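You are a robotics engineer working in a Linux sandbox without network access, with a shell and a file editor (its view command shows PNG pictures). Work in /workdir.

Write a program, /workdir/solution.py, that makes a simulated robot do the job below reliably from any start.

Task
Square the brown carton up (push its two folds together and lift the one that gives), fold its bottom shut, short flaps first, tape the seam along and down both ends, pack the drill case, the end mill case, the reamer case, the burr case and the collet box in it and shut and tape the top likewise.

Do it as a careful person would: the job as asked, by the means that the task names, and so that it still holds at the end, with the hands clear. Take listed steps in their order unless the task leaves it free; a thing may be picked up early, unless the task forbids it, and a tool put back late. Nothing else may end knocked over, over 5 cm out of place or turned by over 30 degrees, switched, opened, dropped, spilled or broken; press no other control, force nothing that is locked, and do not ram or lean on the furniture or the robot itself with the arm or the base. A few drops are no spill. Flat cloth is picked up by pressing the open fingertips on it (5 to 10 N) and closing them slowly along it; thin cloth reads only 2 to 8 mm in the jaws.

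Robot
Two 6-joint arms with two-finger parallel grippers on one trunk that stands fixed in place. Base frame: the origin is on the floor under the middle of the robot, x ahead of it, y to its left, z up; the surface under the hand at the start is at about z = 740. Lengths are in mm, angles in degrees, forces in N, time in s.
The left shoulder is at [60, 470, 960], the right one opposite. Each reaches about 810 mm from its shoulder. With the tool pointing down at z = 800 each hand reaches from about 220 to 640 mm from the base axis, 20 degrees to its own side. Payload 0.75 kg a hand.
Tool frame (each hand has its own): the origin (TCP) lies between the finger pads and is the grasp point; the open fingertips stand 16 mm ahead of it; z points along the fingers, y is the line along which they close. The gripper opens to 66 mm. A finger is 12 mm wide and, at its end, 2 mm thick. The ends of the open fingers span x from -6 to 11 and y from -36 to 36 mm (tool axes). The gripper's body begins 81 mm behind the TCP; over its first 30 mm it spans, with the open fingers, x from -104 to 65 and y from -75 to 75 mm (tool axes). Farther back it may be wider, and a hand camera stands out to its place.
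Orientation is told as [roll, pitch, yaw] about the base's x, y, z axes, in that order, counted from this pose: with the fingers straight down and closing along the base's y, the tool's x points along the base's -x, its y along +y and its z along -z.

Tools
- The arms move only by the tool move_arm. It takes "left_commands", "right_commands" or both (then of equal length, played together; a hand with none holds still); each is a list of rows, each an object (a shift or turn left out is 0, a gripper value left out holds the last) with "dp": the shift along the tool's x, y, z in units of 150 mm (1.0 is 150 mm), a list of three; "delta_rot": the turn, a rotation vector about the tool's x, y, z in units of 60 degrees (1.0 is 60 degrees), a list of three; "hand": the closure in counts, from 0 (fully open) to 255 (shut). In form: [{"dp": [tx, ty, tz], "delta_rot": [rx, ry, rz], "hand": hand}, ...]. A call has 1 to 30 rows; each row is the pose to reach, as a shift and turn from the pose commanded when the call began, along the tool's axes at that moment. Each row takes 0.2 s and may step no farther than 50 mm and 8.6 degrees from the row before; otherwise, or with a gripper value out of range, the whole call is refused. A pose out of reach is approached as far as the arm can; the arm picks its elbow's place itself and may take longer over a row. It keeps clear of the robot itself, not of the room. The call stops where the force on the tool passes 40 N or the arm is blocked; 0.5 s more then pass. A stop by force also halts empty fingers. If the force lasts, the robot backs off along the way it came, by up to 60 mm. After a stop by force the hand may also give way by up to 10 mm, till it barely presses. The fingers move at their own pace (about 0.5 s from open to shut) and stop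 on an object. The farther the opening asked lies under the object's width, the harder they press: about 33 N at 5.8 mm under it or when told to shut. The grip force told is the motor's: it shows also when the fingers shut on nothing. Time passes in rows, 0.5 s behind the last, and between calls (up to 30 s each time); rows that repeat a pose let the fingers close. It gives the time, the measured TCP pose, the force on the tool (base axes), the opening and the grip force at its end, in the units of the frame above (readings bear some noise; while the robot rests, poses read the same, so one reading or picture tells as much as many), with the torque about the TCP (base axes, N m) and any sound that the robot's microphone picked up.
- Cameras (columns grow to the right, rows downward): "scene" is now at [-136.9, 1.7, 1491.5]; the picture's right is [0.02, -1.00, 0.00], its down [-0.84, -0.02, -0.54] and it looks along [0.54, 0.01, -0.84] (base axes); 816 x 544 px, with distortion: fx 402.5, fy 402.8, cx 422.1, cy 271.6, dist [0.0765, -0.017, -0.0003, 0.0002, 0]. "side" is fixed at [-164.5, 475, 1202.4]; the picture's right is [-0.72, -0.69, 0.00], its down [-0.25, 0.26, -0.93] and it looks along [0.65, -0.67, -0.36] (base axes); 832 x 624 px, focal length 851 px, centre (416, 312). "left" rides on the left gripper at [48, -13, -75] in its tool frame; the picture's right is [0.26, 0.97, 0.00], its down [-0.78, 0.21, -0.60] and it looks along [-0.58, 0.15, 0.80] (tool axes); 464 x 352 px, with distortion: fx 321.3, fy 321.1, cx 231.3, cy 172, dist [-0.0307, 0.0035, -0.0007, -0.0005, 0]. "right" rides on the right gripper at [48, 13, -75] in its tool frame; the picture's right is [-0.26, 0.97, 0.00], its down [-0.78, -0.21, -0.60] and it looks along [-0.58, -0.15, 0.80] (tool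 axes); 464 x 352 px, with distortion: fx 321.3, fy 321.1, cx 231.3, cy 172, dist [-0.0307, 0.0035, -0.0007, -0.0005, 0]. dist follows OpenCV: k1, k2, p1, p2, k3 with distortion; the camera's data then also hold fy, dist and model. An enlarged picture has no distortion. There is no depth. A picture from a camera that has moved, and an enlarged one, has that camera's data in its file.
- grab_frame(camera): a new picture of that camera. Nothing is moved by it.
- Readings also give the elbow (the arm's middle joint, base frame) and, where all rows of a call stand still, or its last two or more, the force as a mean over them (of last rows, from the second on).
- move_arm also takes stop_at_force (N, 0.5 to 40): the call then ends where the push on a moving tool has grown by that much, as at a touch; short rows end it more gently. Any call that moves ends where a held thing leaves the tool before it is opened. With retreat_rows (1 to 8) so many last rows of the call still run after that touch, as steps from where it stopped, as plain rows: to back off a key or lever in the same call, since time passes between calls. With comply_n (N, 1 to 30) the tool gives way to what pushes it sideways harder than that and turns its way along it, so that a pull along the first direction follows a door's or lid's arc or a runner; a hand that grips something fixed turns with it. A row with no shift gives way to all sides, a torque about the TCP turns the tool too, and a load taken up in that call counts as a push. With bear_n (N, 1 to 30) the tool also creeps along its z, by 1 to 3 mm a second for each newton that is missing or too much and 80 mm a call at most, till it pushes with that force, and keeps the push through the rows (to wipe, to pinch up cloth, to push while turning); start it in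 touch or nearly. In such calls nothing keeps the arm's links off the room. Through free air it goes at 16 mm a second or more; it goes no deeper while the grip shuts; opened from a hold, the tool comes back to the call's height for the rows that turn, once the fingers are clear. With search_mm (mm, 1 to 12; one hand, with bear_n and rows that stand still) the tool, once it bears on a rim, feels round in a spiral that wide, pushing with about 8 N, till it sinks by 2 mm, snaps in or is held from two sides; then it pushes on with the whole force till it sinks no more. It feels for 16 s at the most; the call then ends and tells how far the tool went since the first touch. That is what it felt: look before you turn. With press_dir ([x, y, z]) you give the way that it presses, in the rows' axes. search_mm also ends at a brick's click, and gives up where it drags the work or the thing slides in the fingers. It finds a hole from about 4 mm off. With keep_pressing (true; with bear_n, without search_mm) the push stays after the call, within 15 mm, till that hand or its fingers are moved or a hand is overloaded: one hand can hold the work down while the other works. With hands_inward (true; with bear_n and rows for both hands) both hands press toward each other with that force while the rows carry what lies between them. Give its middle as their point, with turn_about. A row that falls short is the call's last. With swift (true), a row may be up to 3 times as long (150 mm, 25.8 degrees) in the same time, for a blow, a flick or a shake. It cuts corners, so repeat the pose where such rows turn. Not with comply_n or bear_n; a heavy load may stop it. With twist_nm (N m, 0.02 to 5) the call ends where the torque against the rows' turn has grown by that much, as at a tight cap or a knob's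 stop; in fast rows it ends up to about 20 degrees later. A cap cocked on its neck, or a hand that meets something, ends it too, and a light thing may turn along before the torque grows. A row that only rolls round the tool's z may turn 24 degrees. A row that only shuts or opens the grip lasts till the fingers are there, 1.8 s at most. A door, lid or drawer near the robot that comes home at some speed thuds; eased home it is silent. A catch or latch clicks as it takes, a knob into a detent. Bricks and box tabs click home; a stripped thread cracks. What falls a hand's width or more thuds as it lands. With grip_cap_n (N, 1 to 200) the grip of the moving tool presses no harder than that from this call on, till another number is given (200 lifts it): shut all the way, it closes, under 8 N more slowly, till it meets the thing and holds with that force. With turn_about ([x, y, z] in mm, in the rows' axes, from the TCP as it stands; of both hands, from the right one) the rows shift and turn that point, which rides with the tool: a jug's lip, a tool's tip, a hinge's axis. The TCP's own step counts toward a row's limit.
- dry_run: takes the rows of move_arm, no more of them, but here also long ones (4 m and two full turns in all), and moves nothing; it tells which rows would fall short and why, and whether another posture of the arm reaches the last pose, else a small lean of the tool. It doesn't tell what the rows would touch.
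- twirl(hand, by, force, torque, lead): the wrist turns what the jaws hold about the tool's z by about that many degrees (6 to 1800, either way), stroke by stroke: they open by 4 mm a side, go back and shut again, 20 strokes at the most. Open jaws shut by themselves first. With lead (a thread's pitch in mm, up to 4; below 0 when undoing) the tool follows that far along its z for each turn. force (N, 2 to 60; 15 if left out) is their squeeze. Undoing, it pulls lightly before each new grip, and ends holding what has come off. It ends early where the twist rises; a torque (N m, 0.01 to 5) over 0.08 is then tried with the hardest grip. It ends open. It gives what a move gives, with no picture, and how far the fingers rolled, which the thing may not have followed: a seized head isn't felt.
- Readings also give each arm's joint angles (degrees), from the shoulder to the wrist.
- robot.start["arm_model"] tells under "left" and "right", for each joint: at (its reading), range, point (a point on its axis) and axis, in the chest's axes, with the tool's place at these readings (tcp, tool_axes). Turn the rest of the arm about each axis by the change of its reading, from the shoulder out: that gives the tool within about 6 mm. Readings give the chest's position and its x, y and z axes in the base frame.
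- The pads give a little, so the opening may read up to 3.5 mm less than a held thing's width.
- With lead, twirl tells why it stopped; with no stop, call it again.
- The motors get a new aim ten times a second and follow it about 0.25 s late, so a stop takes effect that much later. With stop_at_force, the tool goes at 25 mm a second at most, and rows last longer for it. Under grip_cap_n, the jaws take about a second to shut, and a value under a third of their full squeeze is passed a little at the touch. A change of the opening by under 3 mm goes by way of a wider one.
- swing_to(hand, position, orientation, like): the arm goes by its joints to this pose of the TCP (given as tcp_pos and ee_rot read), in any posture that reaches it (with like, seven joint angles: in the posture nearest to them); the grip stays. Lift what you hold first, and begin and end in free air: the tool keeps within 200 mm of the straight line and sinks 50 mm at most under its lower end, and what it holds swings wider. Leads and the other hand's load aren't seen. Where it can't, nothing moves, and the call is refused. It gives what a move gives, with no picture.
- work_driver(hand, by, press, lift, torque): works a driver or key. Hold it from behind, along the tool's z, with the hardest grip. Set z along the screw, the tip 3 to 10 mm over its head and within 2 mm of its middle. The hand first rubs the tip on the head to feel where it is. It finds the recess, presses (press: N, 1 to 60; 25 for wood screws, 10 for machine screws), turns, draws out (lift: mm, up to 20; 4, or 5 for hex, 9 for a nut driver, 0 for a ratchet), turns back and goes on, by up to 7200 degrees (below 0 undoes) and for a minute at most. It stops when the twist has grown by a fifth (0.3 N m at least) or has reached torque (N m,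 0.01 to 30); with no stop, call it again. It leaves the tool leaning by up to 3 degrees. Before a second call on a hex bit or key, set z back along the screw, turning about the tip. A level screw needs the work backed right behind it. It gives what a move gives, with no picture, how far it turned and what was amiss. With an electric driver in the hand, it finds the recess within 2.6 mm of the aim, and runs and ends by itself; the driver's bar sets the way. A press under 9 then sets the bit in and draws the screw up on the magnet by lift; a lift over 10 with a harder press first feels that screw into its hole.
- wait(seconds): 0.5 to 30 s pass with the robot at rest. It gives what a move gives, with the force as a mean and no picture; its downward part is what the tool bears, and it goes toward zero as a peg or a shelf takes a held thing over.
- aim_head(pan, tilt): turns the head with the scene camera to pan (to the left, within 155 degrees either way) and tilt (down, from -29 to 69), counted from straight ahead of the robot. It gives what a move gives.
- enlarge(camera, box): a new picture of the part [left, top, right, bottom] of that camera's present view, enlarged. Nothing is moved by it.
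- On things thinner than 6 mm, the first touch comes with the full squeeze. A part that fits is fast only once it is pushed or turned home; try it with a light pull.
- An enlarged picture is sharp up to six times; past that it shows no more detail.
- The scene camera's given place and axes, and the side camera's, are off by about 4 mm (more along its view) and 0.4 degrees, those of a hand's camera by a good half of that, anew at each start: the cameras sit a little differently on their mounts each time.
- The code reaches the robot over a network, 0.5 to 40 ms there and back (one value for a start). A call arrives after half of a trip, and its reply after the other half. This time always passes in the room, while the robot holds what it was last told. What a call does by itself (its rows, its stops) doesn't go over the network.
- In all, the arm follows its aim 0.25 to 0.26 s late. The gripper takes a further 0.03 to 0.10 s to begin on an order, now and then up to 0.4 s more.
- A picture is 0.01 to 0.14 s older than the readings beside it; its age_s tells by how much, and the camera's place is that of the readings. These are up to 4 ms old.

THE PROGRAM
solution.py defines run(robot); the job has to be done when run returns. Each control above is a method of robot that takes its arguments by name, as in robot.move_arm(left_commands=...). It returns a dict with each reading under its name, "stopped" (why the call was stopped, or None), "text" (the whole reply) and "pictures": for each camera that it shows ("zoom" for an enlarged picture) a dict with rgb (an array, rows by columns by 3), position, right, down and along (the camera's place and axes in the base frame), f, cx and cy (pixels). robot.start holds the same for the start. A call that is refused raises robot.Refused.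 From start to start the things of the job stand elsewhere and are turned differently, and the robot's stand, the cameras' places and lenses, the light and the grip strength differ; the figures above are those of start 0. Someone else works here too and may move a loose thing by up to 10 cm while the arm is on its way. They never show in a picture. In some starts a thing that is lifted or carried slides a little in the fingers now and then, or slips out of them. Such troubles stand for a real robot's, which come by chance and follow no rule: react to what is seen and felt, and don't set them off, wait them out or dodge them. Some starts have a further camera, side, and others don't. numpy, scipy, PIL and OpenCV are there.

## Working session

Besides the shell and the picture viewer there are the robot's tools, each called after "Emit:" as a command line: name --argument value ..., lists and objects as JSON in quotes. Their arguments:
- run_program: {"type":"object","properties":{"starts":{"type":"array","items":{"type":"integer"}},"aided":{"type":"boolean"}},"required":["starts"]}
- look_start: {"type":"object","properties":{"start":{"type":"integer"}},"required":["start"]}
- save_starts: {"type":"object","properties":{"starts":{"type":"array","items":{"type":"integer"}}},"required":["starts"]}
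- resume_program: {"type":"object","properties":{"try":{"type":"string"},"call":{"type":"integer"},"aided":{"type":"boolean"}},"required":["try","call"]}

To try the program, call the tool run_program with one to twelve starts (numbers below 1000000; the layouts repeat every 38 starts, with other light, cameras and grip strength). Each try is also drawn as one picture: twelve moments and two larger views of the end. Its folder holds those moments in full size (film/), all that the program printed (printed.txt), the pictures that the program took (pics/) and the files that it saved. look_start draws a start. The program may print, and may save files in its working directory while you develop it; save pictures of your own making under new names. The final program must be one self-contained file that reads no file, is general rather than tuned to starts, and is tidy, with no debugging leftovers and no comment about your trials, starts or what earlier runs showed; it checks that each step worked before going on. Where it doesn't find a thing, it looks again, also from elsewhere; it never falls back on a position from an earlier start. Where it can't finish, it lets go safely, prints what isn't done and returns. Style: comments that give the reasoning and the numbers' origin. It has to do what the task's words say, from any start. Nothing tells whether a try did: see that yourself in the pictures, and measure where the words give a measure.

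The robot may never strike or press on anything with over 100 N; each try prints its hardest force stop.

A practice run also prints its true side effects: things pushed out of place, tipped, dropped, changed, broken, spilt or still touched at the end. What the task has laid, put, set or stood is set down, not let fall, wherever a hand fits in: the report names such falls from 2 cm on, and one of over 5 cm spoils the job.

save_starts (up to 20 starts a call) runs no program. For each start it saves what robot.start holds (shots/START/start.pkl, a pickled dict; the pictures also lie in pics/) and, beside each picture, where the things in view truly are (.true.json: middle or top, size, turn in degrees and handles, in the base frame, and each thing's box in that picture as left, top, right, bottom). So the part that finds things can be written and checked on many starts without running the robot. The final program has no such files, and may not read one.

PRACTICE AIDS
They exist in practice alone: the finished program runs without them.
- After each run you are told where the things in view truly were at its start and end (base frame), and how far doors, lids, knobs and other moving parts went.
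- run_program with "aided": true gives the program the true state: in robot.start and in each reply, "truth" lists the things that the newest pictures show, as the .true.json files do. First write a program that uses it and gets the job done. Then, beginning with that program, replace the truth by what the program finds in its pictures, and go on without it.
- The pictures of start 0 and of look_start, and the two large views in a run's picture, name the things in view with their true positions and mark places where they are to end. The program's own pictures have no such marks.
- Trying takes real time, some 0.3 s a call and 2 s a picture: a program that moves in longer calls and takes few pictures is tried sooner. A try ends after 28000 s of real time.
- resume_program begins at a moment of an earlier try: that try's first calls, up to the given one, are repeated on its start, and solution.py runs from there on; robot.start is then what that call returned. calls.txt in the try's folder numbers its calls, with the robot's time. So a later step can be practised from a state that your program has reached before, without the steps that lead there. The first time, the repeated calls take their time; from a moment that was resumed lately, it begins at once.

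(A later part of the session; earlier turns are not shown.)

View /workdir/view/s.png

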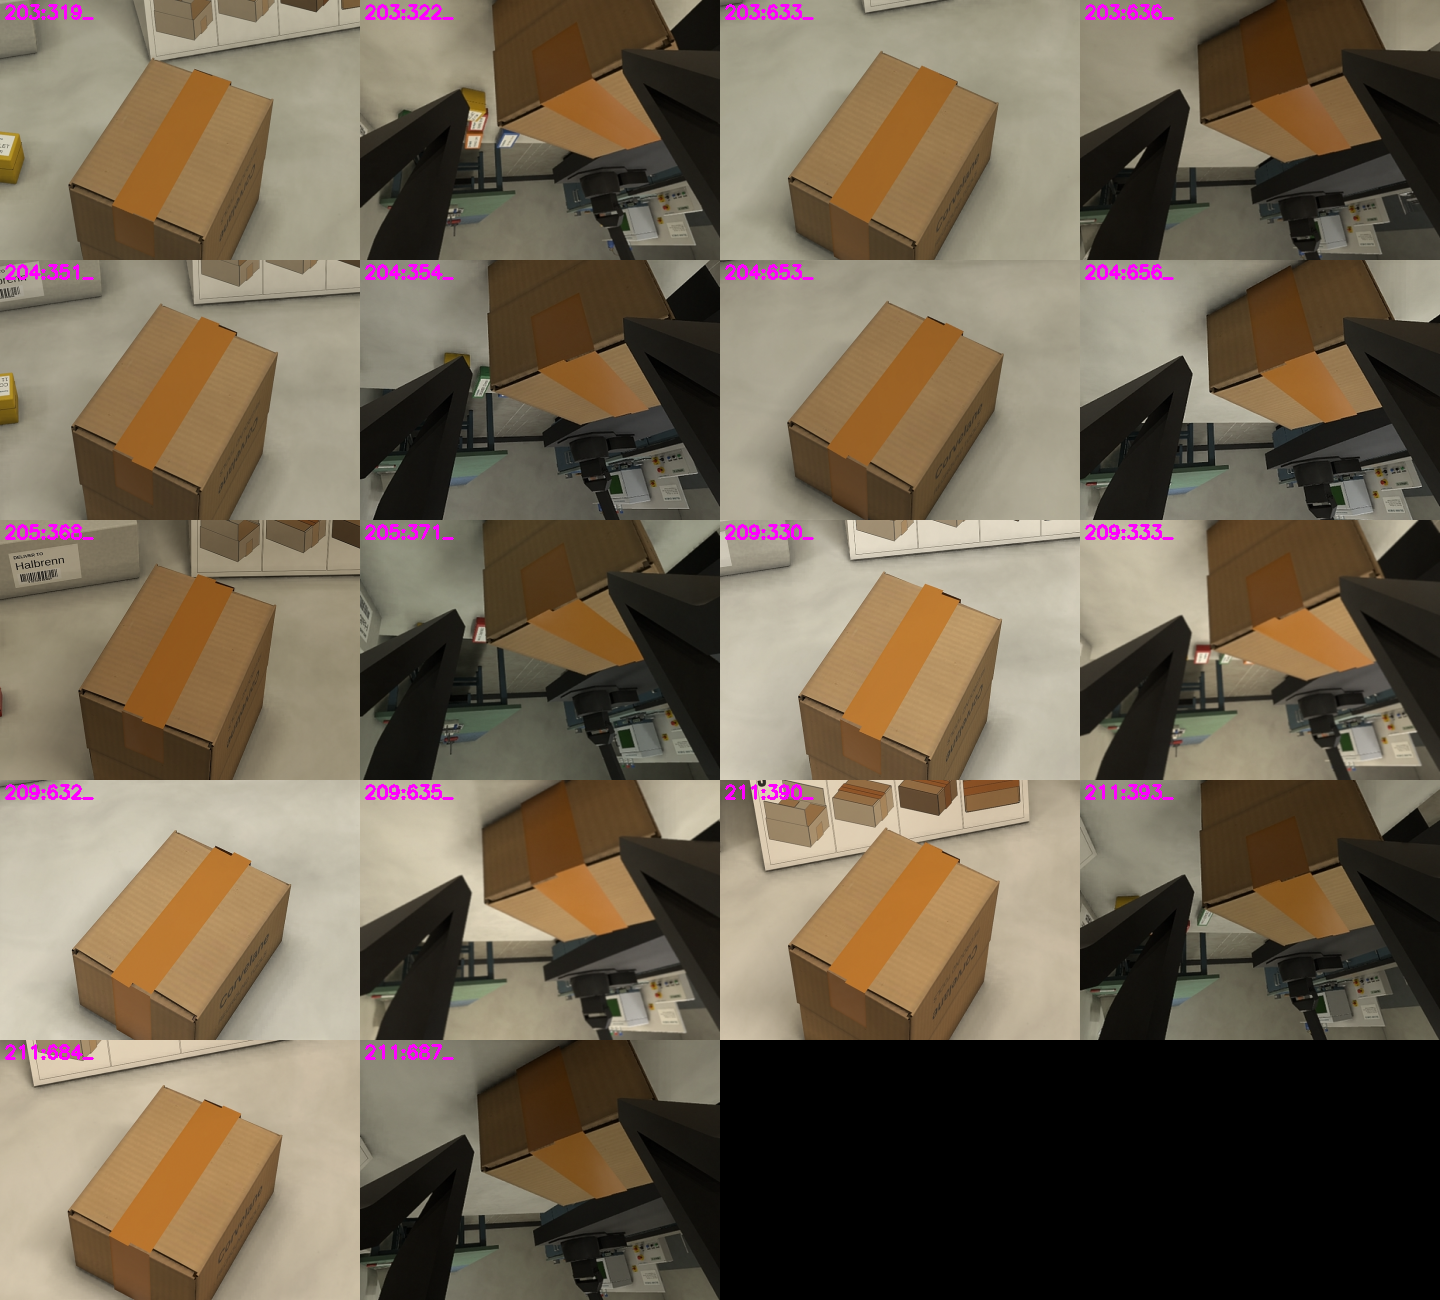

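```bash
cd /workdir/dev; cp sol.py ../solution.py; mkdir -p ../bak/129; cp ../src/*.py ../solution.py ../bak/129/
```

```text
(no output)
```

Emit:
run_program --starts '[254,217,218,219,221,222,223,224,230,232,234,236]'

```text
start 254: the program ran to its end; ended at 1225 s after 597 calls; force stops 0; side effects: none; picture: runs/129_start254/film.png
truly, at the start (base frame, mm): brown carton middle [468.0, -145.0, 742.0], turned -90.0 degrees; drill case middle [639.0, 294.0, 751.0], turned -131.0 degrees; brown carton inside top [426.0, -145.0, 818.0], turned -90.0 degrees; end mill case middle [322.0, 185.0, 752.0], turned 55.0 degrees; reamer case middle [502.0, 188.0, 753.0], turned 175.0 degrees; burr case middle [587.0, 70.0, 750.0], turned 131.0 degrees; collet box middle [451.0, 97.0, 764.0], turned -91.0 degrees; brown carton left bottom flap middle [386.0, -120.0, 748.0], turned to 0.0 degrees (shut 90.0, open 0.0); brown carton front bottom flap middle [382.0, -145.0, 742.0], turned to 0.0 degrees (shut 90.0, open 0.0); brown carton left wall middle [468.0, -120.0, 748.0], turned to 2.0 degrees (shut 90.0, open 0.0); brown carton back bottom flap middle [381.0, -295.0, 751.0], turned to 0.0 degrees (shut 90.0, open 0.0); brown carton back wall middle [467.0, -295.0, 751.0], turned to 178.0 degrees (shut 90.0, open 0.0); brown carton left top flap middle [550.0, -121.0, 748.0], turned to 0.0 degrees (shut 90.0, open 0.0); brown carton front top flap middle [554.0, -146.0, 742.0], turned to 0.0 degrees (shut 90.0, open 0.0); brown carton back top flap middle [553.0, -296.0, 751.0], turned to 0.0 degrees (shut 90.0, open 0.0)
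truly, at the end (base frame, mm): brown carton middle [454.0, -50.0, 790.0], turned -41.0 degrees; drill case middle [447.0, -140.0, 758.0], turned 49.0 degrees; brown carton inside top [404.0, -108.0, 748.0], turned -41.0 degrees; end mill case middle [365.0, -70.0, 759.0], turned 52.0 degrees; reamer case middle [413.0, -100.0, 756.0], turned -130.0 degrees; burr case middle [392.0, -125.0, 779.0], turned 49.0 degrees; collet box middle [440.0, -70.0, 793.0], turned 49.0 degrees; blue tape gun middle [443.0, -536.0, 769.0], turned 14.0 degrees; brown carton back top flap middle [382.0, -140.0, 838.0], turned to 90.0 degrees (shut 90.0, open 0.0); brown carton right top flap middle [453.0, -152.0, 834.0], turned to 90.1 degrees (shut 90.0, open 0.0); brown carton back wall middle [357.0, -169.0, 790.0], turned to 91.9 degrees (shut 90.0, open 0.0); brown carton right wall middle [482.0, -176.0, 790.0], turned to 88.1 degrees (shut 90.0, open 0.0)
truly, parts that move: brown carton left bottom flap turns from 90 (shut) to 0 (open) degrees: 0 at the start, 0 to 162.3 on the way, 89.7 at the end; brown carton front bottom flap turns from 90 (shut) to 0 (open) degrees: 0 at the start, -0.2 to 90.4 on the way, 90 at the end; brown carton left wall turns from 90 (shut) to 0 (open) degrees: 2 at the start, 2 to 102.4 on the way, 88.1 at the end; brown carton back bottom flap turns from 90 (shut) to 0 (open) degrees: 0 at the start, 0 to 90.4 on the way, 90 at the end; brown carton back wall turns from 90 (shut) to 0 (open) degrees: 178 at the start, 77.6 to 178 on the way, 91.9 at the end; brown carton left top flap turns from 90 (shut) to 0 (open) degrees: 0 at the start, 0 to 145.2 on the way, 90 at the end; brown carton front top flap turns from 90 (shut) to 0 (open) degrees: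 0 at the start, -129.3 to 90.3 on the way, 90.3 at the end; brown carton back top flap turns from 90 (shut) to 0 (open) degrees: 0 at the start, -120.9 to 90.3 on the way, 90 at the end
Trying to make room: the drill case is not squarely in the jaws (0.1 mm).
The carton is packed and sealed.

start 217: the program ran to its end; ended at 1292 s after 613 calls; force stops 0; side effects: none; picture: runs/129_start217/film.png
truly, at the start (base frame, mm): brown carton middle [494.0, -141.0, 742.0], turned -129.0 degrees; drill case middle [468.0, 291.0, 751.0], turned 106.0 degrees; brown carton inside top [461.0, -114.0, 818.0], turned -129.0 degrees; end mill case middle [385.0, 46.0, 752.0], turned 176.0 degrees; reamer case middle [549.0, 44.0, 753.0], turned 150.0 degrees; burr case middle [581.0, 160.0, 750.0], turned -120.0 degrees; collet box middle [283.0, -54.0, 764.0], turned 76.0 degrees; brown carton back bottom flap middle [332.0, -202.0, 751.0], turned to 0.0 degrees (shut 90.0, open 0.0); brown carton right bottom flap middle [319.0, -224.0, 744.0], turned to -0.0 degrees (shut 90.0, open 0.0); brown carton back wall middle [399.0, -257.0, 751.0], turned to 178.0 degrees (shut 90.0, open 0.0); brown carton front bottom flap middle [427.0, -86.0, 742.0], turned to 0.0 degrees (shut 90.0, open 0.0); brown carton left bottom flap middle [446.0, -69.0, 748.0], turned to 0.0 degrees (shut 90.0, open 0.0); brown carton left wall middle [510.0, -121.0, 748.0], turned to 2.0 degrees (shut 90.0, open 0.0); brown carton back top flap middle [465.0, -312.0, 751.0], turned to 0.0 degrees (shut 90.0, open 0.0); brown carton front top flap middle [560.0, -196.0, 742.0], turned to 0.0 degrees (shut 90.0, open 0.0); brown carton left top flap middle [573.0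, -174.0, 748.0], turned to 0.0 degrees (shut 90.0, open 0.0)
truly, at the end (base frame, mm): brown carton middle [458.0, -37.0, 790.0], turned -41.0 degrees; drill case middle [454.0, -123.0, 758.0], turned -130.0 degrees; brown carton inside top [408.0, -95.0, 748.0], turned -41.0 degrees; end mill case middle [370.0, -58.0, 759.0], turned -131.0 degrees; reamer case middle [411.0, -93.0, 756.0], turned -130.0 degrees; burr case middle [391.0, -123.0, 779.0], turned 49.0 degrees; collet box middle [432.0, -73.0, 793.0], turned 139.0 degrees; blue tape gun middle [433.0, -574.0, 769.0], turned 10.0 degrees; brown carton back top flap middle [387.0, -128.0, 838.0], turned to 90.1 degrees (shut 90.0, open 0.0); brown carton right top flap middle [457.0, -139.0, 834.0], turned to 90.1 degrees (shut 90.0, open 0.0); brown carton back wall middle [362.0, -157.0, 790.0], turned to 92.0 degrees (shut 90.0, open 0.0); brown carton right wall middle [487.0, -163.0, 790.0], turned to 88.0 degrees (shut 90.0, open 0.0)
truly, parts that move: brown carton back bottom flap turns from 90 (shut) to 0 (open) degrees: 0 at the start, -1.5 to 90.4 on the way, 90 at the end; brown carton right bottom flap turns from 90 (shut) to 0 (open) degrees: -0 at the start, -0 to 160.5 on the way, 89.7 at the end; brown carton back wall turns from 90 (shut) to 0 (open) degrees: 178 at the start, 82.5 to 178 on the way, 92 at the end; brown carton front bottom flap turns from 90 (shut) to 0 (open) degrees: 0 at the start, -0.1 to 90.4 on the way, 90 at the end; brown carton left bottom flap turns from 90 (shut) to 0 (open) degrees: 0 at the start, 0 to 159.5 on the way, 89.7 at the end; brown carton left wall turns from 90 (shut) to 0 (open) degrees: 2 at the start, 2 to 97.5 on the way, 88 at the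 end; brown carton back top flap turns from 90 (shut) to 0 (open) degrees: 0 at the start, -127.9 to 90.3 on the way, 90.1 at the end; brown carton front top flap turns from 90 (shut) to 0 (open) degrees: 0 at the start, -122.9 to 90.3 on the way, 90.3 at the end
Trying to make room: the end mill case is not squarely in the jaws (0.1 mm).
The carton is packed and sealed.

start 218: the program ran to its end; ended at 1316 s after 628 calls; force stops 0; side effects: none; picture: runs/129_start218/film.png
truly, at the start (base frame, mm): drill case middle [409.0, -96.0, 751.0], turned -28.0 degrees; brown carton inside top [367.0, -303.0, 818.0], turned -126.0 degrees; end mill case middle [360.0, 99.0, 752.0], turned -95.0 degrees; reamer case middle [611.0, -116.0, 753.0], turned 100.0 degrees; burr case middle [477.0, 71.0, 750.0], turned 107.0 degrees; collet box middle [291.0, -50.0, 764.0], turned 26.0 degrees; brown carton back wall middle [312.0, -448.0, 751.0], turned to 178.0 degrees (shut 90.0, open 0.0); brown carton back top flap middle [381.0, -500.0, 751.0], turned to 0.0 degrees (shut 90.0, open 0.0); brown carton right wall middle [297.0, -469.0, 744.0], turned to 2.0 degrees (shut 90.0, open 0.0); brown carton back bottom flap middle [243.0, -397.0, 751.0], turned to 0.0 degrees (shut 90.0, open 0.0); brown carton left wall middle [416.0, -308.0, 748.0], turned to 2.0 degrees (shut 90.0, open 0.0); brown carton right top flap middle [363.0, -518.0, 744.0], turned to -0.0 degrees (shut 90.0, open 0.0); brown carton front top flap middle [471.0, -379.0, 742.0], turned to 0.0 degrees (shut 90.0, open 0.0); brown carton left top flap middle [482.0, -357.0, 748.0], turned to 0.0 degrees (shut 90.0, open 0.0); brown carton right bottom flap middle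 [231.0, -420.0, 744.0], turned to -0.0 degrees (shut 90.0, open 0.0); brown carton front bottom flap middle [332.0, -276.0, 742.0], turned to 0.0 degrees (shut 90.0, open 0.0)
truly, at the end (base frame, mm): brown carton middle [452.0, -38.0, 790.0], turned -40.0 degrees; drill case middle [452.0, -130.0, 758.0], turned 50.0 degrees; brown carton inside top [403.0, -97.0, 748.0], turned -40.0 degrees; end mill case middle [364.0, -56.0, 759.0], turned -132.0 degrees; reamer case middle [415.0, -95.0, 756.0], turned 54.0 degrees; burr case middle [389.0, -113.0, 779.0], turned -131.0 degrees; collet box middle [431.0, -62.0, 793.0], turned 138.0 degrees; brown carton back top flap middle [381.0, -129.0, 838.0], turned to 90.1 degrees (shut 90.0, open 0.0); brown carton right top flap middle [452.0, -140.0, 834.0], turned to 90.1 degrees (shut 90.0, open 0.0); brown carton back wall middle [357.0, -159.0, 790.0], turned to 91.7 degrees (shut 90.0, open 0.0); brown carton right wall middle [482.0, -164.0, 790.0], turned to 88.3 degrees (shut 90.0, open 0.0); blue tape gun middle [400.0, -725.0, 769.0], turned 11.0 degrees
truly, parts that move: brown carton back wall turns from 90 (shut) to 0 (open) degrees: 178 at the start, 82.4 to 178 on the way, 91.7 at the end; brown carton back top flap turns from 90 (shut) to 0 (open) degrees: 0 at the start, -124.9 to 90.3 on the way, 90.1 at the end; brown carton right wall turns from 90 (shut) to 0 (open) degrees: 2 at the start, 2 to 97.6 on the way, 88.3 at the end; brown carton back bottom flap turns from 90 (shut) to 0 (open) degrees: 0 at the start, 0 to 90.5 on the way, 90 at the end; brown carton left wall turns from 90 (shut) to 0 (open) degrees: 2 at the start, 2 to 97.6 on the way, 88.3 at the end; brown carton right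 top flap turns from 90 (shut) to 0 (open) degrees: -0 at the start, -0 to 148.1 on the way, 90.1 at the end; brown carton front top flap turns from 90 (shut) to 0 (open) degrees: 0 at the start, -122 to 90.3 on the way, 90.3 at the end; brown carton left top flap turns from 90 (shut) to 0 (open) degrees: 0 at the start, 0 to 145.2 on the way, 90 at the end
Trying to make room: the end mill case is not squarely in the jaws (0.1 mm).
The carton is packed and sealed.

start 219: the program ran to its end; ended at 1226 s after 592 calls; force stops 0; side effects: none; picture: runs/129_start219/film.png
truly, at the start (base frame, mm): brown carton middle [382.0, -247.0, 742.0], turned -58.0 degrees; drill case middle [355.0, -1.0, 751.0], turned -150.0 degrees; brown carton inside top [346.0, -269.0, 818.0], turned -58.0 degrees; end mill case middle [579.0, 192.0, 752.0], turned 93.0 degrees; reamer case middle [368.0, 128.0, 753.0], turned 159.0 degrees; burr case middle [661.0, -106.0, 750.0], turned -14.0 degrees; collet box middle [529.0, 42.0, 764.0], turned -144.0 degrees; brown carton back bottom flap middle [388.0, -420.0, 751.0], turned to 0.0 degrees (shut 90.0, open 0.0); brown carton back wall middle [461.0, -374.0, 751.0], turned to 178.0 degrees (shut 90.0, open 0.0); brown carton right bottom flap middle [404.0, -439.0, 744.0], turned to -0.0 degrees (shut 90.0, open 0.0); brown carton right wall middle [474.0, -396.0, 744.0], turned to 2.0 degrees (shut 90.0, open 0.0); brown carton front bottom flap middle [308.0, -293.0, 742.0], turned to 0.0 degrees (shut 90.0, open 0.0); brown carton back top flap middle [534.0, -329.0, 751.0], turned to 0.0 degrees (shut 90.0, open 0.0); brown carton left bottom flap middle [299.0, -269.0, 748.0], turned to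 0.0 degrees (shut 90.0, open 0.0); brown carton right top flap middle [544.0, -352.0, 744.0], turned to -0.0 degrees (shut 90.0, open 0.0); brown carton left wall middle [368.0, -226.0, 748.0], turned to 2.0 degrees (shut 90.0, open 0.0)
truly, at the end (base frame, mm): brown carton middle [449.0, -37.0, 790.0], turned -39.0 degrees; drill case middle [444.0, -131.0, 758.0], turned 51.0 degrees; brown carton inside top [401.0, -96.0, 748.0], turned -39.0 degrees; end mill case middle [362.0, -54.0, 759.0], turned -131.0 degrees; reamer case middle [404.0, -93.0, 756.0], turned -129.0 degrees; burr case middle [393.0, -118.0, 779.0], turned -127.0 degrees; collet box middle [430.0, -61.0, 793.0], turned 50.0 degrees; brown carton back top flap middle [380.0, -129.0, 838.0], turned to 90.1 degrees (shut 90.0, open 0.0); brown carton right top flap middle [451.0, -139.0, 834.0], turned to 90.1 degrees (shut 90.0, open 0.0); blue tape gun middle [541.0, -588.0, 769.0], turned 26.0 degrees; brown carton back wall middle [356.0, -159.0, 790.0], turned to 91.8 degrees (shut 90.0, open 0.0); brown carton right wall middle [481.0, -163.0, 790.0], turned to 88.2 degrees (shut 90.0, open 0.0)
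truly, parts that move: brown carton back bottom flap turns from 90 (shut) to 0 (open) degrees: 0 at the start, 0 to 90.4 on the way, 90 at the end; brown carton back wall turns from 90 (shut) to 0 (open) degrees: 178 at the start, 81.7 to 178 on the way, 91.8 at the end; brown carton right bottom flap turns from 90 (shut) to 0 (open) degrees: -0 at the start, -0 to 161.8 on the way, 89.7 at the end; brown carton right wall turns from 90 (shut) to 0 (open) degrees: 2 at the start, 2 to 98.3 on the way, 88.2 at the end; brown carton front bottom flap turns from 90 (shut) to 0 (open) degrees: 0 at the start, 0 to 90.4 on the way, 90 at the end; brown carton back top flap turns from 90 (shut) to 0 (open) degrees: 0 at the start, -127.6 to 90.3 on the way, 90.1 at the end; brown carton left bottom flap turns from 90 (shut) to 0 (open) degrees: 0 at the start, 0 to 160.1 on the way, 89.7 at the end; brown carton right top flap turns from 90 (shut) to 0 (open) degrees: -0 at the start, -0 to 147.9 on the way, 90.1 at the end
The carton is packed and sealed.

start 221: the program ran to its end; ended at 1251 s after 599 calls; force stops 0; side effects: none; picture: runs/129_start221/film.png
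truly, at the start (base frame, mm): brown carton middle [433.0, -295.0, 742.0], turned -98.0 degrees; drill case middle [343.0, -20.0, 751.0], turned -21.0 degrees; brown carton inside top [391.0, -289.0, 818.0], turned -98.0 degrees; end mill case middle [351.0, 104.0, 752.0], turned -65.0 degrees; reamer case middle [366.0, -99.0, 753.0], turned 10.0 degrees; burr case middle [487.0, -29.0, 750.0], turned 33.0 degrees; collet box middle [534.0, 110.0, 764.0], turned -96.0 degrees; brown carton back wall middle [411.0, -443.0, 751.0], turned to 178.0 degrees (shut 90.0, open 0.0); brown carton back top flap middle [497.0, -456.0, 751.0], turned to 0.0 degrees (shut 90.0, open 0.0); brown carton right wall middle [408.0, -468.0, 744.0], turned to 2.0 degrees (shut 90.0, open 0.0); brown carton left wall middle [436.0, -270.0, 748.0], turned to 2.0 degrees (shut 90.0, open 0.0); brown carton back bottom flap middle [326.0, -431.0, 751.0], turned to 0.0 degrees (shut 90.0, open 0.0); brown carton front top flap middle [518.0, -307.0, 742.0], turned to 0.0 degrees (shut 90.0, open 0.0); brown carton right top flap middle [489.0, -480.0, 744.0], turned to -0.0 degrees (shut 90.0, open 0.0); brown carton left top flap middle [518.0, -282.0, 748.0], turned to 0.0 degrees (shut 90.0, open 0.0); brown carton front bottom flap middle [347.0, -283.0, 742.0], turned to 0.0 degrees (shut 90.0, open 0.0)
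truly, at the end (base frame, mm): brown carton middle [461.0, -40.0, 790.0], turned -40.0 degrees; drill case middle [461.0, -130.0, 758.0], turned 51.0 degrees; brown carton inside top [412.0, -99.0, 748.0], turned -40.0 degrees; end mill case middle [369.0, -58.0, 759.0], turned 50.0 degrees; reamer case middle [416.0, -98.0, 756.0], turned -127.0 degrees; burr case middle [396.0, -122.0, 779.0], turned -126.0 degrees; collet box middle [442.0, -62.0, 793.0], turned -39.0 degrees; brown carton back top flap middle [386.0, -128.0, 838.0], turned to 90.1 degrees (shut 90.0, open 0.0); brown carton right top flap middle [460.0, -139.0, 834.0], turned to 90.0 degrees (shut 90.0, open 0.0); brown carton back wall middle [362.0, -158.0, 790.0], turned to 89.5 degrees (shut 90.0, open 0.0); blue tape gun middle [406.0, -681.0, 769.0], turned 10.0 degrees; brown carton right wall middle [490.0, -164.0, 790.0], turned to 90.5 degrees (shut 90.0, open 0.0)
truly, parts that move: brown carton back wall turns from 90 (shut) to 0 (open) degrees: 178 at the start, 78.8 to 178 on the way, 89.5 at the end; brown carton back top flap turns from 90 (shut) to 0 (open) degrees: 0 at the start, -124.1 to 90.3 on the way, 90.1 at the end; brown carton right wall turns from 90 (shut) to 0 (open) degrees: 2 at the start, 2 to 101.3 on the way, 90.5 at the end; brown carton left wall turns from 90 (shut) to 0 (open) degrees: 2 at the start, 2 to 101.3 on the way, 90.5 at the end; brown carton back bottom flap turns from 90 (shut) to 0 (open) degrees: 0 at the start, 0 to 90.6 on the way, 90 at the end; brown carton front top flap turns from 90 (shut) to 0 (open) degrees: 0 at the start, -122 to 90.3 on the way, 90.3 at the end; brown carton right top flap turns from 90 (shut) to 0 (open) degrees: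 -0 at the start, -0 to 148 on the way, 90 at the end; brown carton left top flap turns from 90 (shut) to 0 (open) degrees: 0 at the start, 0 to 145.2 on the way, 90 at the end
The carton is packed and sealed.

start 222: the program ran to its end; ended at 1275 s after 626 calls; force stops 0; side effects: none; picture: runs/129_start222/film.png
truly, at the start (base frame, mm): brown carton middle [456.0, -259.0, 742.0], turned -106.0 degrees; drill case middle [329.0, -58.0, 751.0], turned -77.0 degrees; brown carton inside top [416.0, -248.0, 818.0], turned -106.0 degrees; end mill case middle [413.0, 179.0, 752.0], turned 83.0 degrees; reamer case middle [626.0, -161.0, 753.0], turned -66.0 degrees; burr case middle [564.0, 140.0, 750.0], turned -120.0 degrees; collet box middle [546.0, -20.0, 764.0], turned 43.0 degrees; brown carton back wall middle [415.0, -404.0, 751.0], turned to 178.0 degrees (shut 90.0, open 0.0); brown carton left wall middle [463.0, -235.0, 748.0], turned to 2.0 degrees (shut 90.0, open 0.0); brown carton back bottom flap middle [332.0, -380.0, 751.0], turned to 0.0 degrees (shut 90.0, open 0.0); brown carton back top flap middle [498.0, -427.0, 751.0], turned to 0.0 degrees (shut 90.0, open 0.0); brown carton left bottom flap middle [384.0, -213.0, 748.0], turned to 0.0 degrees (shut 90.0, open 0.0); brown carton left top flap middle [542.0, -258.0, 748.0], turned to 0.0 degrees (shut 90.0, open 0.0); brown carton front bottom flap middle [373.0, -236.0, 742.0], turned to 0.0 degrees (shut 90.0, open 0.0); brown carton front top flap middle [539.0, -283.0, 742.0], turned to 0.0 degrees (shut 90.0, open 0.0); brown carton right bottom flap middle [329.0, -405.0, 744.0], turned to -0.0 degrees (shut 90.0, open 0.0)
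truly, at the end (base frame, mm): brown carton middle [450.0, -42.0, 790.0], turned -40.0 degrees; drill case middle [446.0, -135.0, 758.0], turned 49.0 degrees; brown carton inside top [401.0, -101.0, 748.0], turned -40.0 degrees; end mill case middle [359.0, -64.0, 759.0], turned -126.0 degrees; reamer case middle [408.0, -95.0, 756.0], turned -128.0 degrees; burr case middle [382.0, -118.0, 779.0], turned 52.0 degrees; collet box middle [433.0, -62.0, 793.0], turned -131.0 degrees; brown carton back top flap middle [376.0, -131.0, 838.0], turned to 90.1 degrees (shut 90.0, open 0.0); brown carton right top flap middle [449.0, -142.0, 834.0], turned to 90.0 degrees (shut 90.0, open 0.0); blue tape gun middle [543.0, -592.0, 769.0], turned 21.0 degrees; brown carton back wall middle [352.0, -160.0, 790.0], turned to 90.4 degrees (shut 90.0, open 0.0); brown carton right wall middle [479.0, -167.0, 790.0], turned to 89.6 degrees (shut 90.0, open 0.0)
truly, parts that move: brown carton back wall turns from 90 (shut) to 0 (open) degrees: 178 at the start, 83.4 to 178 on the way, 90.4 at the end; brown carton left wall turns from 90 (shut) to 0 (open) degrees: 2 at the start, 2 to 96.6 on the way, 89.6 at the end; brown carton back bottom flap turns from 90 (shut) to 0 (open) degrees: 0 at the start, -1.5 to 90.5 on the way, 90 at the end; brown carton back top flap turns from 90 (shut) to 0 (open) degrees: 0 at the start, -121.9 to 90.3 on the way, 90.1 at the end; brown carton left bottom flap turns from 90 (shut) to 0 (open) degrees: 0 at the start, 0 to 159.6 on the way, 89.7 at the end; brown carton left top flap turns from 90 (shut) to 0 (open) degrees: 0 at the start, 0 to 145.2 on the way, 90 at the end; brown carton front bottom flap turns from 90 (shut) to 0 (open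) degrees: 0 at the start, 0 to 90.5 on the way, 90 at the end; brown carton front top flap turns from 90 (shut) to 0 (open) degrees: 0 at the start, -119 to 90.3 on the way, 90.3 at the end
Trying to make room: the end mill case is not squarely in the jaws (0.0 mm).
The carton is packed and sealed.

start 223: the program ran to its end; ended at 1205 s after 592 calls; force stops 0; side effects: none; picture: runs/129_start223/film.png
truly, at the start (base frame, mm): brown carton middle [350.0, -165.0, 742.0], turned -72.0 degrees; drill case middle [524.0, 59.0, 751.0], turned -10.0 degrees; brown carton inside top [310.0, -178.0, 818.0], turned -72.0 degrees; end mill case middle [353.0, 167.0, 752.0], turned -166.0 degrees; reamer case middle [464.0, 309.0, 753.0], turned -147.0 degrees; burr case middle [465.0, 164.0, 750.0], turned -108.0 degrees; collet box middle [617.0, 144.0, 764.0], turned -49.0 degrees; brown carton left wall middle [343.0, -141.0, 748.0], turned to 2.0 degrees (shut 90.0, open 0.0); brown carton left bottom flap middle [264.0, -166.0, 748.0], turned to 0.0 degrees (shut 90.0, open 0.0); brown carton front bottom flap middle [268.0, -192.0, 742.0], turned to 0.0 degrees (shut 90.0, open 0.0); brown carton left top flap middle [421.0, -116.0, 748.0], turned to 0.0 degrees (shut 90.0, open 0.0); brown carton front top flap middle [432.0, -139.0, 742.0], turned to 0.0 degrees (shut 90.0, open 0.0); brown carton back wall middle [396.0, -308.0, 751.0], turned to 178.0 degrees (shut 90.0, open 0.0); brown carton back bottom flap middle [314.0, -334.0, 751.0], turned to 0.0 degrees (shut 90.0, open 0.0); brown carton back top flap middle [478.0, -281.0, 751.0], turned to 0.0 degrees (shut 90.0, open 0.0)
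truly, at the end (base frame, mm): brown carton middle [450.0, -43.0, 790.0], turned -39.0 degrees; drill case middle [449.0, -128.0, 758.0], turned 50.0 degrees; brown carton inside top [401.0, -102.0, 748.0], turned -39.0 degrees; end mill case middle [359.0, -59.0, 759.0], turned -130.0 degrees; reamer case middle [403.0, -94.0, 756.0], turned -129.0 degrees; burr case middle [388.0, -115.0, 779.0], turned 53.0 degrees; collet box middle [433.0, -62.0, 793.0], turned -40.0 degrees; blue tape gun middle [486.0, -515.0, 769.0], turned 17.0 degrees; brown carton back top flap middle [378.0, -134.0, 838.0], turned to 90.1 degrees (shut 90.0, open 0.0); brown carton right top flap middle [451.0, -144.0, 834.0], turned to 90.4 degrees (shut 90.0, open 0.0); brown carton back wall middle [354.0, -163.0, 790.0], turned to 90.8 degrees (shut 90.0, open 0.0); brown carton right wall middle [481.0, -167.0, 790.0], turned to 89.2 degrees (shut 90.0, open 0.0)
truly, parts that move: brown carton left wall turns from 90 (shut) to 0 (open) degrees: 2 at the start, 2 to 104 on the way, 89.2 at the end; brown carton left bottom flap turns from 90 (shut) to 0 (open) degrees: 0 at the start, 0 to 163.6 on the way, 89.7 at the end; brown carton front bottom flap turns from 90 (shut) to 0 (open) degrees: 0 at the start, -0.3 to 90.9 on the way, 90 at the end; brown carton left top flap turns from 90 (shut) to 0 (open) degrees: 0 at the start, 0 to 145.3 on the way, 90.5 at the end; brown carton front top flap turns from 90 (shut) to 0 (open) degrees: 0 at the start, -128.2 to 90.4 on the way, 90.3 at the end; brown carton back wall turns from 90 (shut) to 0 (open) degrees: 178 at the start, 76 to 178 on the way, 90.8 at the end; brown carton back bottom flap turns from 90 (shut) to 0 (open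) degrees: 0 at the start, 0 to 90.8 on the way, 90 at the end; brown carton back top flap turns from 90 (shut) to 0 (open) degrees: 0 at the start, -127.2 to 90.4 on the way, 90.1 at the end
The carton is packed and sealed.

start 224: the program ran to its end; ended at 1146 s after 548 calls; force stops 0; side effects: none; picture: runs/129_start224/film.png
truly, at the start (base frame, mm): brown carton middle [416.0, -64.0, 742.0], turned -77.0 degrees; drill case middle [472.0, 144.0, 751.0], turned -87.0 degrees; brown carton inside top [375.0, -74.0, 818.0], turned -77.0 degrees; end mill case middle [502.0, 323.0, 752.0], turned -127.0 degrees; reamer case middle [638.0, 231.0, 753.0], turned 14.0 degrees; burr case middle [320.0, 191.0, 750.0], turned -66.0 degrees; collet box middle [614.0, 320.0, 764.0], turned -37.0 degrees; brown carton left bottom flap middle [330.0, -58.0, 748.0], turned to 0.0 degrees (shut 90.0, open 0.0); brown carton front bottom flap middle [332.0, -84.0, 742.0], turned to 0.0 degrees (shut 90.0, open 0.0); brown carton left wall middle [411.0, -40.0, 748.0], turned to 2.0 degrees (shut 90.0, open 0.0); brown carton back bottom flap middle [366.0, -230.0, 751.0], turned to 0.0 degrees (shut 90.0, open 0.0); brown carton left top flap middle [491.0, -21.0, 748.0], turned to 0.0 degrees (shut 90.0, open 0.0); brown carton right bottom flap middle [375.0, -253.0, 744.0], turned to -0.0 degrees (shut 90.0, open 0.0); brown carton back wall middle [450.0, -210.0, 751.0], turned to 178.0 degrees (shut 90.0, open 0.0); brown carton front top flap middle [500.0, -45.0, 742.0], turned to 0.0 degrees (shut 90.0, open 0.0); brown carton back top flap middle [534.0, -191.0, 751.0], turned to 0.0 degrees (shut 90.0, open 0.0)
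truly, at the end (base frame, mm): brown carton middle [447.0, -42.0, 790.0], turned -39.0 degrees; drill case middle [446.0, -131.0, 758.0], turned 52.0 degrees; brown carton inside top [399.0, -101.0, 748.0], turned -39.0 degrees; end mill case middle [361.0, -64.0, 759.0], turned -126.0 degrees; reamer case middle [400.0, -100.0, 756.0], turned 48.0 degrees; burr case middle [381.0, -125.0, 779.0], turned -133.0 degrees; collet box middle [428.0, -66.0, 793.0], turned 52.0 degrees; brown carton back top flap middle [377.0, -134.0, 838.0], turned to 90.1 degrees (shut 90.0, open 0.0); brown carton right top flap middle [449.0, -144.0, 834.0], turned to 90.0 degrees (shut 90.0, open 0.0); blue tape gun middle [559.0, -467.0, 769.0], turned 7.0 degrees; brown carton back wall middle [353.0, -163.0, 790.0], turned to 91.7 degrees (shut 90.0, open 0.0); brown carton right wall middle [479.0, -167.0, 790.0], turned to 88.3 degrees (shut 90.0, open 0.0)
truly, parts that move: brown carton left bottom flap turns from 90 (shut) to 0 (open) degrees: 0 at the start, 0 to 160.2 on the way, 89.7 at the end; brown carton front bottom flap turns from 90 (shut) to 0 (open) degrees: 0 at the start, 0 to 90.4 on the way, 90 at the end; brown carton left wall turns from 90 (shut) to 0 (open) degrees: 2 at the start, 2 to 97.5 on the way, 88.3 at the end; brown carton back bottom flap turns from 90 (shut) to 0 (open) degrees: 0 at the start, -1.5 to 90.5 on the way, 90 at the end; brown carton left top flap turns from 90 (shut) to 0 (open) degrees: 0 at the start, 0 to 145.2 on the way, 90 at the end; brown carton right bottom flap turns from 90 (shut) to 0 (open) degrees: -0 at the start, -0 to 164.5 on the way, 89.7 at the end; brown carton back wall turns from 90 (shut) to 0 (open)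 degrees: 178 at the start, 82.5 to 178 on the way, 91.7 at the end; brown carton front top flap turns from 90 (shut) to 0 (open) degrees: 0 at the start, -123.2 to 90.3 on the way, 90.3 at the end
The carton is packed and sealed.

start 230: the program ran to its end; ended at 1258 s after 601 calls; force stops 0; side effects: none; picture: runs/129_start230/film.png
truly, at the start (base frame, mm): brown carton middle [346.0, -121.0, 742.0], turned -39.0 degrees; drill case middle [403.0, 314.0, 751.0], turned -107.0 degrees; brown carton inside top [319.0, -153.0, 818.0], turned -39.0 degrees; end mill case middle [349.0, 184.0, 752.0], turned 9.0 degrees; reamer case middle [418.0, 69.0, 753.0], turned -48.0 degrees; burr case middle [589.0, 222.0, 750.0], turned -120.0 degrees; collet box middle [302.0, 80.0, 764.0], turned -85.0 degrees; brown carton left wall middle [326.0, -105.0, 748.0], turned to 2.0 degrees (shut 90.0, open 0.0); brown carton left bottom flap middle [274.0, -169.0, 748.0], turned to 0.0 degrees (shut 90.0, open 0.0); brown carton front bottom flap middle [292.0, -188.0, 742.0], turned to 0.0 degrees (shut 90.0, open 0.0); brown carton left top flap middle [378.0, -41.0, 748.0], turned to 0.0 degrees (shut 90.0, open 0.0); brown carton front top flap middle [400.0, -53.0, 742.0], turned to 0.0 degrees (shut 90.0, open 0.0); brown carton back wall middle [463.0, -214.0, 751.0], turned to 178.0 degrees (shut 90.0, open 0.0); brown carton back bottom flap middle [409.0, -282.0, 751.0], turned to 0.0 degrees (shut 90.0, open 0.0); brown carton back top flap middle [517.0, -147.0, 751.0], turned to 0.0 degrees (shut 90.0, open 0.0); brown carton right top flap middle [534.0, -166.0, 744.0], turned to -0.0 degrees (shut 90.0, open 0.0)
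truly, at the end (base frame, mm): brown carton middle [454.0, -47.0, 790.0], turned -39.0 degrees; drill case middle [446.0, -134.0, 758.0], turned -128.0 degrees; brown carton inside top [406.0, -108.0, 748.0], turned -39.0 degrees; end mill case middle [364.0, -68.0, 759.0], turned -127.0 degrees; reamer case middle [405.0, -99.0, 756.0], turned 52.0 degrees; burr case middle [385.0, -122.0, 779.0], turned 51.0 degrees; collet box middle [432.0, -71.0, 793.0], turned -127.0 degrees; blue tape gun middle [498.0, -443.0, 769.0], turned -6.0 degrees; brown carton back top flap middle [380.0, -137.0, 838.0], turned to 90.2 degrees (shut 90.0, open 0.0); brown carton right top flap middle [455.0, -146.0, 834.0], turned to 90.1 degrees (shut 90.0, open 0.0); brown carton back wall middle [356.0, -167.0, 790.0], turned to 89.5 degrees (shut 90.0, open 0.0); brown carton right wall middle [485.0, -171.0, 790.0], turned to 90.5 degrees (shut 90.0, open 0.0)
truly, parts that move: brown carton left wall turns from 90 (shut) to 0 (open) degrees: 2 at the start, 2 to 108.4 on the way, 90.5 at the end; brown carton left bottom flap turns from 90 (shut) to 0 (open) degrees: 0 at the start, 0 to 163.5 on the way, 89.7 at the end; brown carton front bottom flap turns from 90 (shut) to 0 (open) degrees: 0 at the start, -0.5 to 90.6 on the way, 90 at the end; brown carton left top flap turns from 90 (shut) to 0 (open) degrees: 0 at the start, 0 to 145.2 on the way, 90 at the end; brown carton front top flap turns from 90 (shut) to 0 (open) degrees: 0 at the start, -126.5 to 90.3 on the way, 90.3 at the end; brown carton back wall turns from 90 (shut) to 0 (open) degrees: 178 at the start, 71.6 to 178 on the way, 89.5 at the end; brown carton back bottom flap turns from 90 (shut) to 0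 (open) degrees: 0 at the start, -1.4 to 90.6 on the way, 90 at the end; brown carton back top flap turns from 90 (shut) to 0 (open) degrees: 0 at the start, -127.5 to 90.3 on the way, 90.2 at the end
Trying to pack the reamer case: the reamer case is not squarely in the jaws (0.0 mm).
The carton is packed and sealed.

start 232: the program ran to its end; ended at 1002 s after 537 calls; force stops 0; side effects: none; picture: runs/129_start232/film.png
truly, at the start (base frame, mm): brown carton middle [389.0, -263.0, 742.0], turned -84.0 degrees; drill case middle [349.0, -57.0, 751.0], turned -40.0 degrees; brown carton inside top [348.0, -268.0, 818.0], turned -84.0 degrees; end mill case middle [398.0, 50.0, 752.0], turned 163.0 degrees; reamer case middle [533.0, -36.0, 753.0], turned -38.0 degrees; burr case middle [344.0, 133.0, 750.0], turned -3.0 degrees; collet box middle [515.0, 60.0, 764.0], turned 113.0 degrees; brown carton back wall middle [406.0, -412.0, 751.0], turned to 178.0 degrees (shut 90.0, open 0.0); brown carton back bottom flap middle [320.0, -421.0, 751.0], turned to 0.0 degrees (shut 90.0, open 0.0); brown carton right wall middle [409.0, -437.0, 744.0], turned to 2.0 degrees (shut 90.0, open 0.0); brown carton right bottom flap middle [327.0, -446.0, 744.0], turned to -0.0 degrees (shut 90.0, open 0.0); brown carton back top flap middle [492.0, -402.0, 751.0], turned to 0.0 degrees (shut 90.0, open 0.0); brown carton front bottom flap middle [304.0, -272.0, 742.0], turned to 0.0 degrees (shut 90.0, open 0.0); brown carton left wall middle [387.0, -238.0, 748.0], turned to 2.0 degrees (shut 90.0, open 0.0); brown carton left bottom flap middle [305.0, -247.0, 748.0], turned to 0.0 degrees (shut 90.0, open 0.0); brown carton front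 top flap middle [475.0, -253.0, 742.0], turned to 0.0 degrees (shut 90.0, open 0.0)
truly, at the end (base frame, mm): brown carton middle [422.0, -2.0, 790.0], turned -91.0 degrees; drill case middle [509.0, 95.0, 751.0], turned 92.0 degrees; brown carton inside top [345.0, -2.0, 748.0], turned -91.0 degrees; end mill case middle [381.0, 220.0, 752.0], turned 89.0 degrees; reamer case middle [307.0, 206.0, 753.0], turned 89.0 degrees; burr case middle [543.0, 218.0, 750.0], turned -86.0 degrees; collet box middle [470.0, 250.0, 764.0], turned -90.0 degrees; brown carton left top flap middle [346.0, 97.0, 872.0], turned to 0.0 degrees (shut 90.0, open 0.0); blue tape gun middle [416.0, -648.0, 769.0], turned 33.0 degrees; brown carton front top flap middle [457.0, -3.0, 853.0], turned to -66.3 degrees (shut 90.0, open 0.0); brown carton left wall middle [346.0, 97.0, 790.0], turned to 87.6 degrees (shut 90.0, open 0.0); brown carton back top flap middle [233.0, -7.0, 853.0], turned to -66.7 degrees (shut 90.0, open 0.0)
truly, parts that move: brown carton back wall turns from 90 (shut) to 0 (open) degrees: 178 at the start, 81 to 178 on the way, 92.4 at the end; brown carton back bottom flap turns from 90 (shut) to 0 (open) degrees: 0 at the start, -1.5 to 90.4 on the way, 90.1 at the end; brown carton right wall turns from 90 (shut) to 0 (open) degrees: 2 at the start, 2 to 99 on the way, 87.6 at the end; brown carton right bottom flap turns from 90 (shut) to 0 (open) degrees: -0 at the start, -0 to 159.9 on the way, 89.9 at the end; brown carton back top flap turns from 90 (shut) to 0 (open) degrees: 0 at the start, -117.3 to 3.7 on the way, -66.7 at the end; brown carton front bottom flap turns from 90 (shut) to 0 (open) degrees: 0 at the start, 0 to 90.4 on the way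, 90.2 at the end; brown carton left wall turns from 90 (shut) to 0 (open) degrees: 2 at the start, 2 to 99 on the way, 87.6 at the end; brown carton left bottom flap turns from 90 (shut) to 0 (open) degrees: 0 at the start, 0 to 160.9 on the way, 90.6 at the end
Trying to make room: stopped in row 6 (left hand): the held thing left the tool; the commanded pose is now the measured one.
Trying to make room: stopped in row 8 (left hand): the held thing left the tool; the commanded pose is now the measured one.
Trying to pack the drill case: stopped in row 8 (left hand): the held thing left the tool; the commanded pose is now the measured one.
Trying to pack the drill case: the fingers came down on something, not beside the drill case.
Trying to pack the drill case: the drill case was not found.
Trying to pack the drill case: the drill case was not found.
Trying to pack the drill case: the drill case was not found.
Trying to pack the drill case: the drill case was not found.
Not done: pack the drill case; pack the end mill case; pack the reamer case; pack the burr case; pack the collet box; fold and tape its top.

start 234: the program ran to its end; ended at 1280 s after 628 calls; force stops 0; side effects: none; picture: runs/129_start234/film.png
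truly, at the start (base frame, mm): brown carton middle [327.0, -155.0, 742.0], turned -66.0 degrees; drill case middle [352.0, 212.0, 751.0], turned -70.0 degrees; brown carton inside top [289.0, -172.0, 818.0], turned -66.0 degrees; end mill case middle [355.0, 33.0, 752.0], turned -140.0 degrees; reamer case middle [587.0, -93.0, 753.0], turned 153.0 degrees; burr case middle [543.0, 42.0, 750.0], turned 145.0 degrees; collet box middle [450.0, 121.0, 764.0], turned -6.0 degrees; brown carton back wall middle [388.0, -292.0, 751.0], turned to 178.0 degrees (shut 90.0, open 0.0); brown carton back top flap middle [467.0, -257.0, 751.0], turned to 0.0 degrees (shut 90.0, open 0.0); brown carton right wall middle [398.0, -315.0, 744.0], turned to 2.0 degrees (shut 90.0, open 0.0); brown carton right top flap middle [473.0, -282.0, 744.0], turned to -0.0 degrees (shut 90.0, open 0.0); brown carton back bottom flap middle [309.0, -327.0, 751.0], turned to 0.0 degrees (shut 90.0, open 0.0); brown carton front top flap middle [406.0, -120.0, 742.0], turned to 0.0 degrees (shut 90.0, open 0.0); brown carton left wall middle [317.0, -132.0, 748.0], turned to 2.0 degrees (shut 90.0, open 0.0); brown carton right bottom flap middle [322.0, -348.0, 744.0], turned to -0.0 degrees (shut 90.0, open 0.0); brown carton left top flap middle [392.0, -99.0, 748.0], turned to 0.0 degrees (shut 90.0, open 0.0)
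truly, at the end (base frame, mm): brown carton middle [450.0, -42.0, 790.0], turned -41.0 degrees; drill case middle [441.0, -142.0, 758.0], turned 47.0 degrees; brown carton inside top [399.0, -100.0, 748.0], turned -41.0 degrees; end mill case middle [358.0, -70.0, 759.0], turned 51.0 degrees; reamer case middle [403.0, -105.0, 756.0], turned -131.0 degrees; burr case middle [383.0, -126.0, 779.0], turned -128.0 degrees; collet box middle [430.0, -71.0, 793.0], turned -41.0 degrees; blue tape gun middle [408.0, -519.0, 769.0], turned 23.0 degrees; brown carton back top flap middle [379.0, -134.0, 838.0], turned to 90.0 degrees (shut 90.0, open 0.0); brown carton right top flap middle [449.0, -145.0, 834.0], turned to 90.1 degrees (shut 90.0, open 0.0); brown carton back wall middle [354.0, -162.0, 790.0], turned to 92.5 degrees (shut 90.0, open 0.0); brown carton right wall middle [479.0, -169.0, 790.0], turned to 87.5 degrees (shut 90.0, open 0.0)
truly, parts that move: brown carton back wall turns from 90 (shut) to 0 (open) degrees: 178 at the start, 81.9 to 178 on the way, 92.5 at the end; brown carton back top flap turns from 90 (shut) to 0 (open) degrees: 0 at the start, -123.8 to 90.3 on the way, 90 at the end; brown carton right wall turns from 90 (shut) to 0 (open) degrees: 2 at the start, 2 to 98.1 on the way, 87.5 at the end; brown carton right top flap turns from 90 (shut) to 0 (open) degrees: -0 at the start, -0 to 148 on the way, 90.1 at the end; brown carton back bottom flap turns from 90 (shut) to 0 (open) degrees: 0 at the start, -1.5 to 90.4 on the way, 90 at the end; brown carton front top flap turns from 90 (shut) to 0 (open) degrees: 0 at the start, -124.2 to 90.3 on the way, 90.3 at the end; brown carton left wall turns from 90 (shut) to 0 (open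) degrees: 2 at the start, 2 to 98.1 on the way, 87.5 at the end; brown carton right bottom flap turns from 90 (shut) to 0 (open) degrees: -0 at the start, -0 to 162.9 on the way, 89.7 at the end
Trying to make room: the end mill case is not squarely in the jaws (0.1 mm).
The carton is packed and sealed.

start 236: the program ran to its end; ended at 1323 s after 639 calls; force stops 0; side effects: none; picture: runs/129_start236/film.png
truly, at the start (base frame, mm): drill case middle [285.0, -77.0, 751.0], turned 100.0 degrees; brown carton inside top [472.0, -194.0, 818.0], turned -99.0 degrees; end mill case middle [375.0, 50.0, 752.0], turned -85.0 degrees; reamer case middle [413.0, -42.0, 753.0], turned -5.0 degrees; burr case middle [476.0, 41.0, 750.0], turned -136.0 degrees; collet box middle [578.0, 6.0, 764.0], turned -96.0 degrees; brown carton back bottom flap middle [404.0, -335.0, 751.0], turned to 0.0 degrees (shut 90.0, open 0.0); brown carton back wall middle [490.0, -349.0, 751.0], turned to 178.0 degrees (shut 90.0, open 0.0); brown carton right bottom flap middle [404.0, -361.0, 744.0], turned to -0.0 degrees (shut 90.0, open 0.0); brown carton front bottom flap middle [428.0, -187.0, 742.0], turned to 0.0 degrees (shut 90.0, open 0.0); brown carton left bottom flap middle [436.0, -163.0, 748.0], turned to 0.0 degrees (shut 90.0, open 0.0); brown carton right wall middle [485.0, -374.0, 744.0], turned to 2.0 degrees (shut 90.0, open 0.0); brown carton left wall middle [518.0, -176.0, 748.0], turned to 2.0 degrees (shut 90.0, open 0.0); brown carton back top flap middle [575.0, -363.0, 751.0], turned to 0.0 degrees (shut 90.0, open 0.0); brown carton right top flap middle [567.0, -387.0, 744.0], turned to -0.0 degrees (shut 90.0, open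 0.0); brown carton front top flap middle [599.0, -215.0, 742.0], turned to 0.0 degrees (shut 90.0, open 0.0)
truly, at the end (base frame, mm): brown carton middle [451.0, -39.0, 790.0], turned -40.0 degrees; drill case middle [450.0, -131.0, 758.0], turned 50.0 degrees; brown carton inside top [402.0, -97.0, 748.0], turned -40.0 degrees; end mill case middle [364.0, -58.0, 759.0], turned -128.0 degrees; reamer case middle [403.0, -94.0, 756.0], turned -129.0 degrees; burr case middle [385.0, -119.0, 779.0], turned 53.0 degrees; collet box middle [429.0, -67.0, 793.0], turned 51.0 degrees; blue tape gun middle [438.0, -618.0, 769.0], turned 28.0 degrees; brown carton back top flap middle [381.0, -130.0, 838.0], turned to 90.1 degrees (shut 90.0, open 0.0); brown carton right top flap middle [451.0, -141.0, 834.0], turned to 90.1 degrees (shut 90.0, open 0.0); brown carton back wall middle [356.0, -159.0, 790.0], turned to 92.1 degrees (shut 90.0, open 0.0); brown carton right wall middle [481.0, -165.0, 790.0], turned to 87.9 degrees (shut 90.0, open 0.0)
truly, parts that move: brown carton back bottom flap turns from 90 (shut) to 0 (open) degrees: 0 at the start, 0 to 90.5 on the way, 90 at the end; brown carton back wall turns from 90 (shut) to 0 (open) degrees: 178 at the start, 78.3 to 178 on the way, 92.1 at the end; brown carton right bottom flap turns from 90 (shut) to 0 (open) degrees: -0 at the start, -0 to 162.9 on the way, 89.7 at the end; brown carton front bottom flap turns from 90 (shut) to 0 (open) degrees: 0 at the start, 0 to 90.5 on the way, 90 at the end; brown carton left bottom flap turns from 90 (shut) to 0 (open) degrees: 0 at the start, 0 to 160.9 on the way, 89.7 at the end; brown carton right wall turns from 90 (shut) to 0 (open) degrees: 2 at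 the start, 2 to 101.7 on the way, 87.9 at the end; brown carton left wall turns from 90 (shut) to 0 (open) degrees: 2 at the start, 2 to 101.7 on the way, 87.9 at the end; brown carton back top flap turns from 90 (shut) to 0 (open) degrees: 0 at the start, -121.4 to 90.3 on the way, 90.1 at the end
Trying to pack the end mill case: the end mill case is not squarely in the jaws (0.0 mm).
Withdrawing: stopped in row 1 (left hand): the held thing left the tool; the commanded pose is now the measured one.
The carton is packed and sealed.
```

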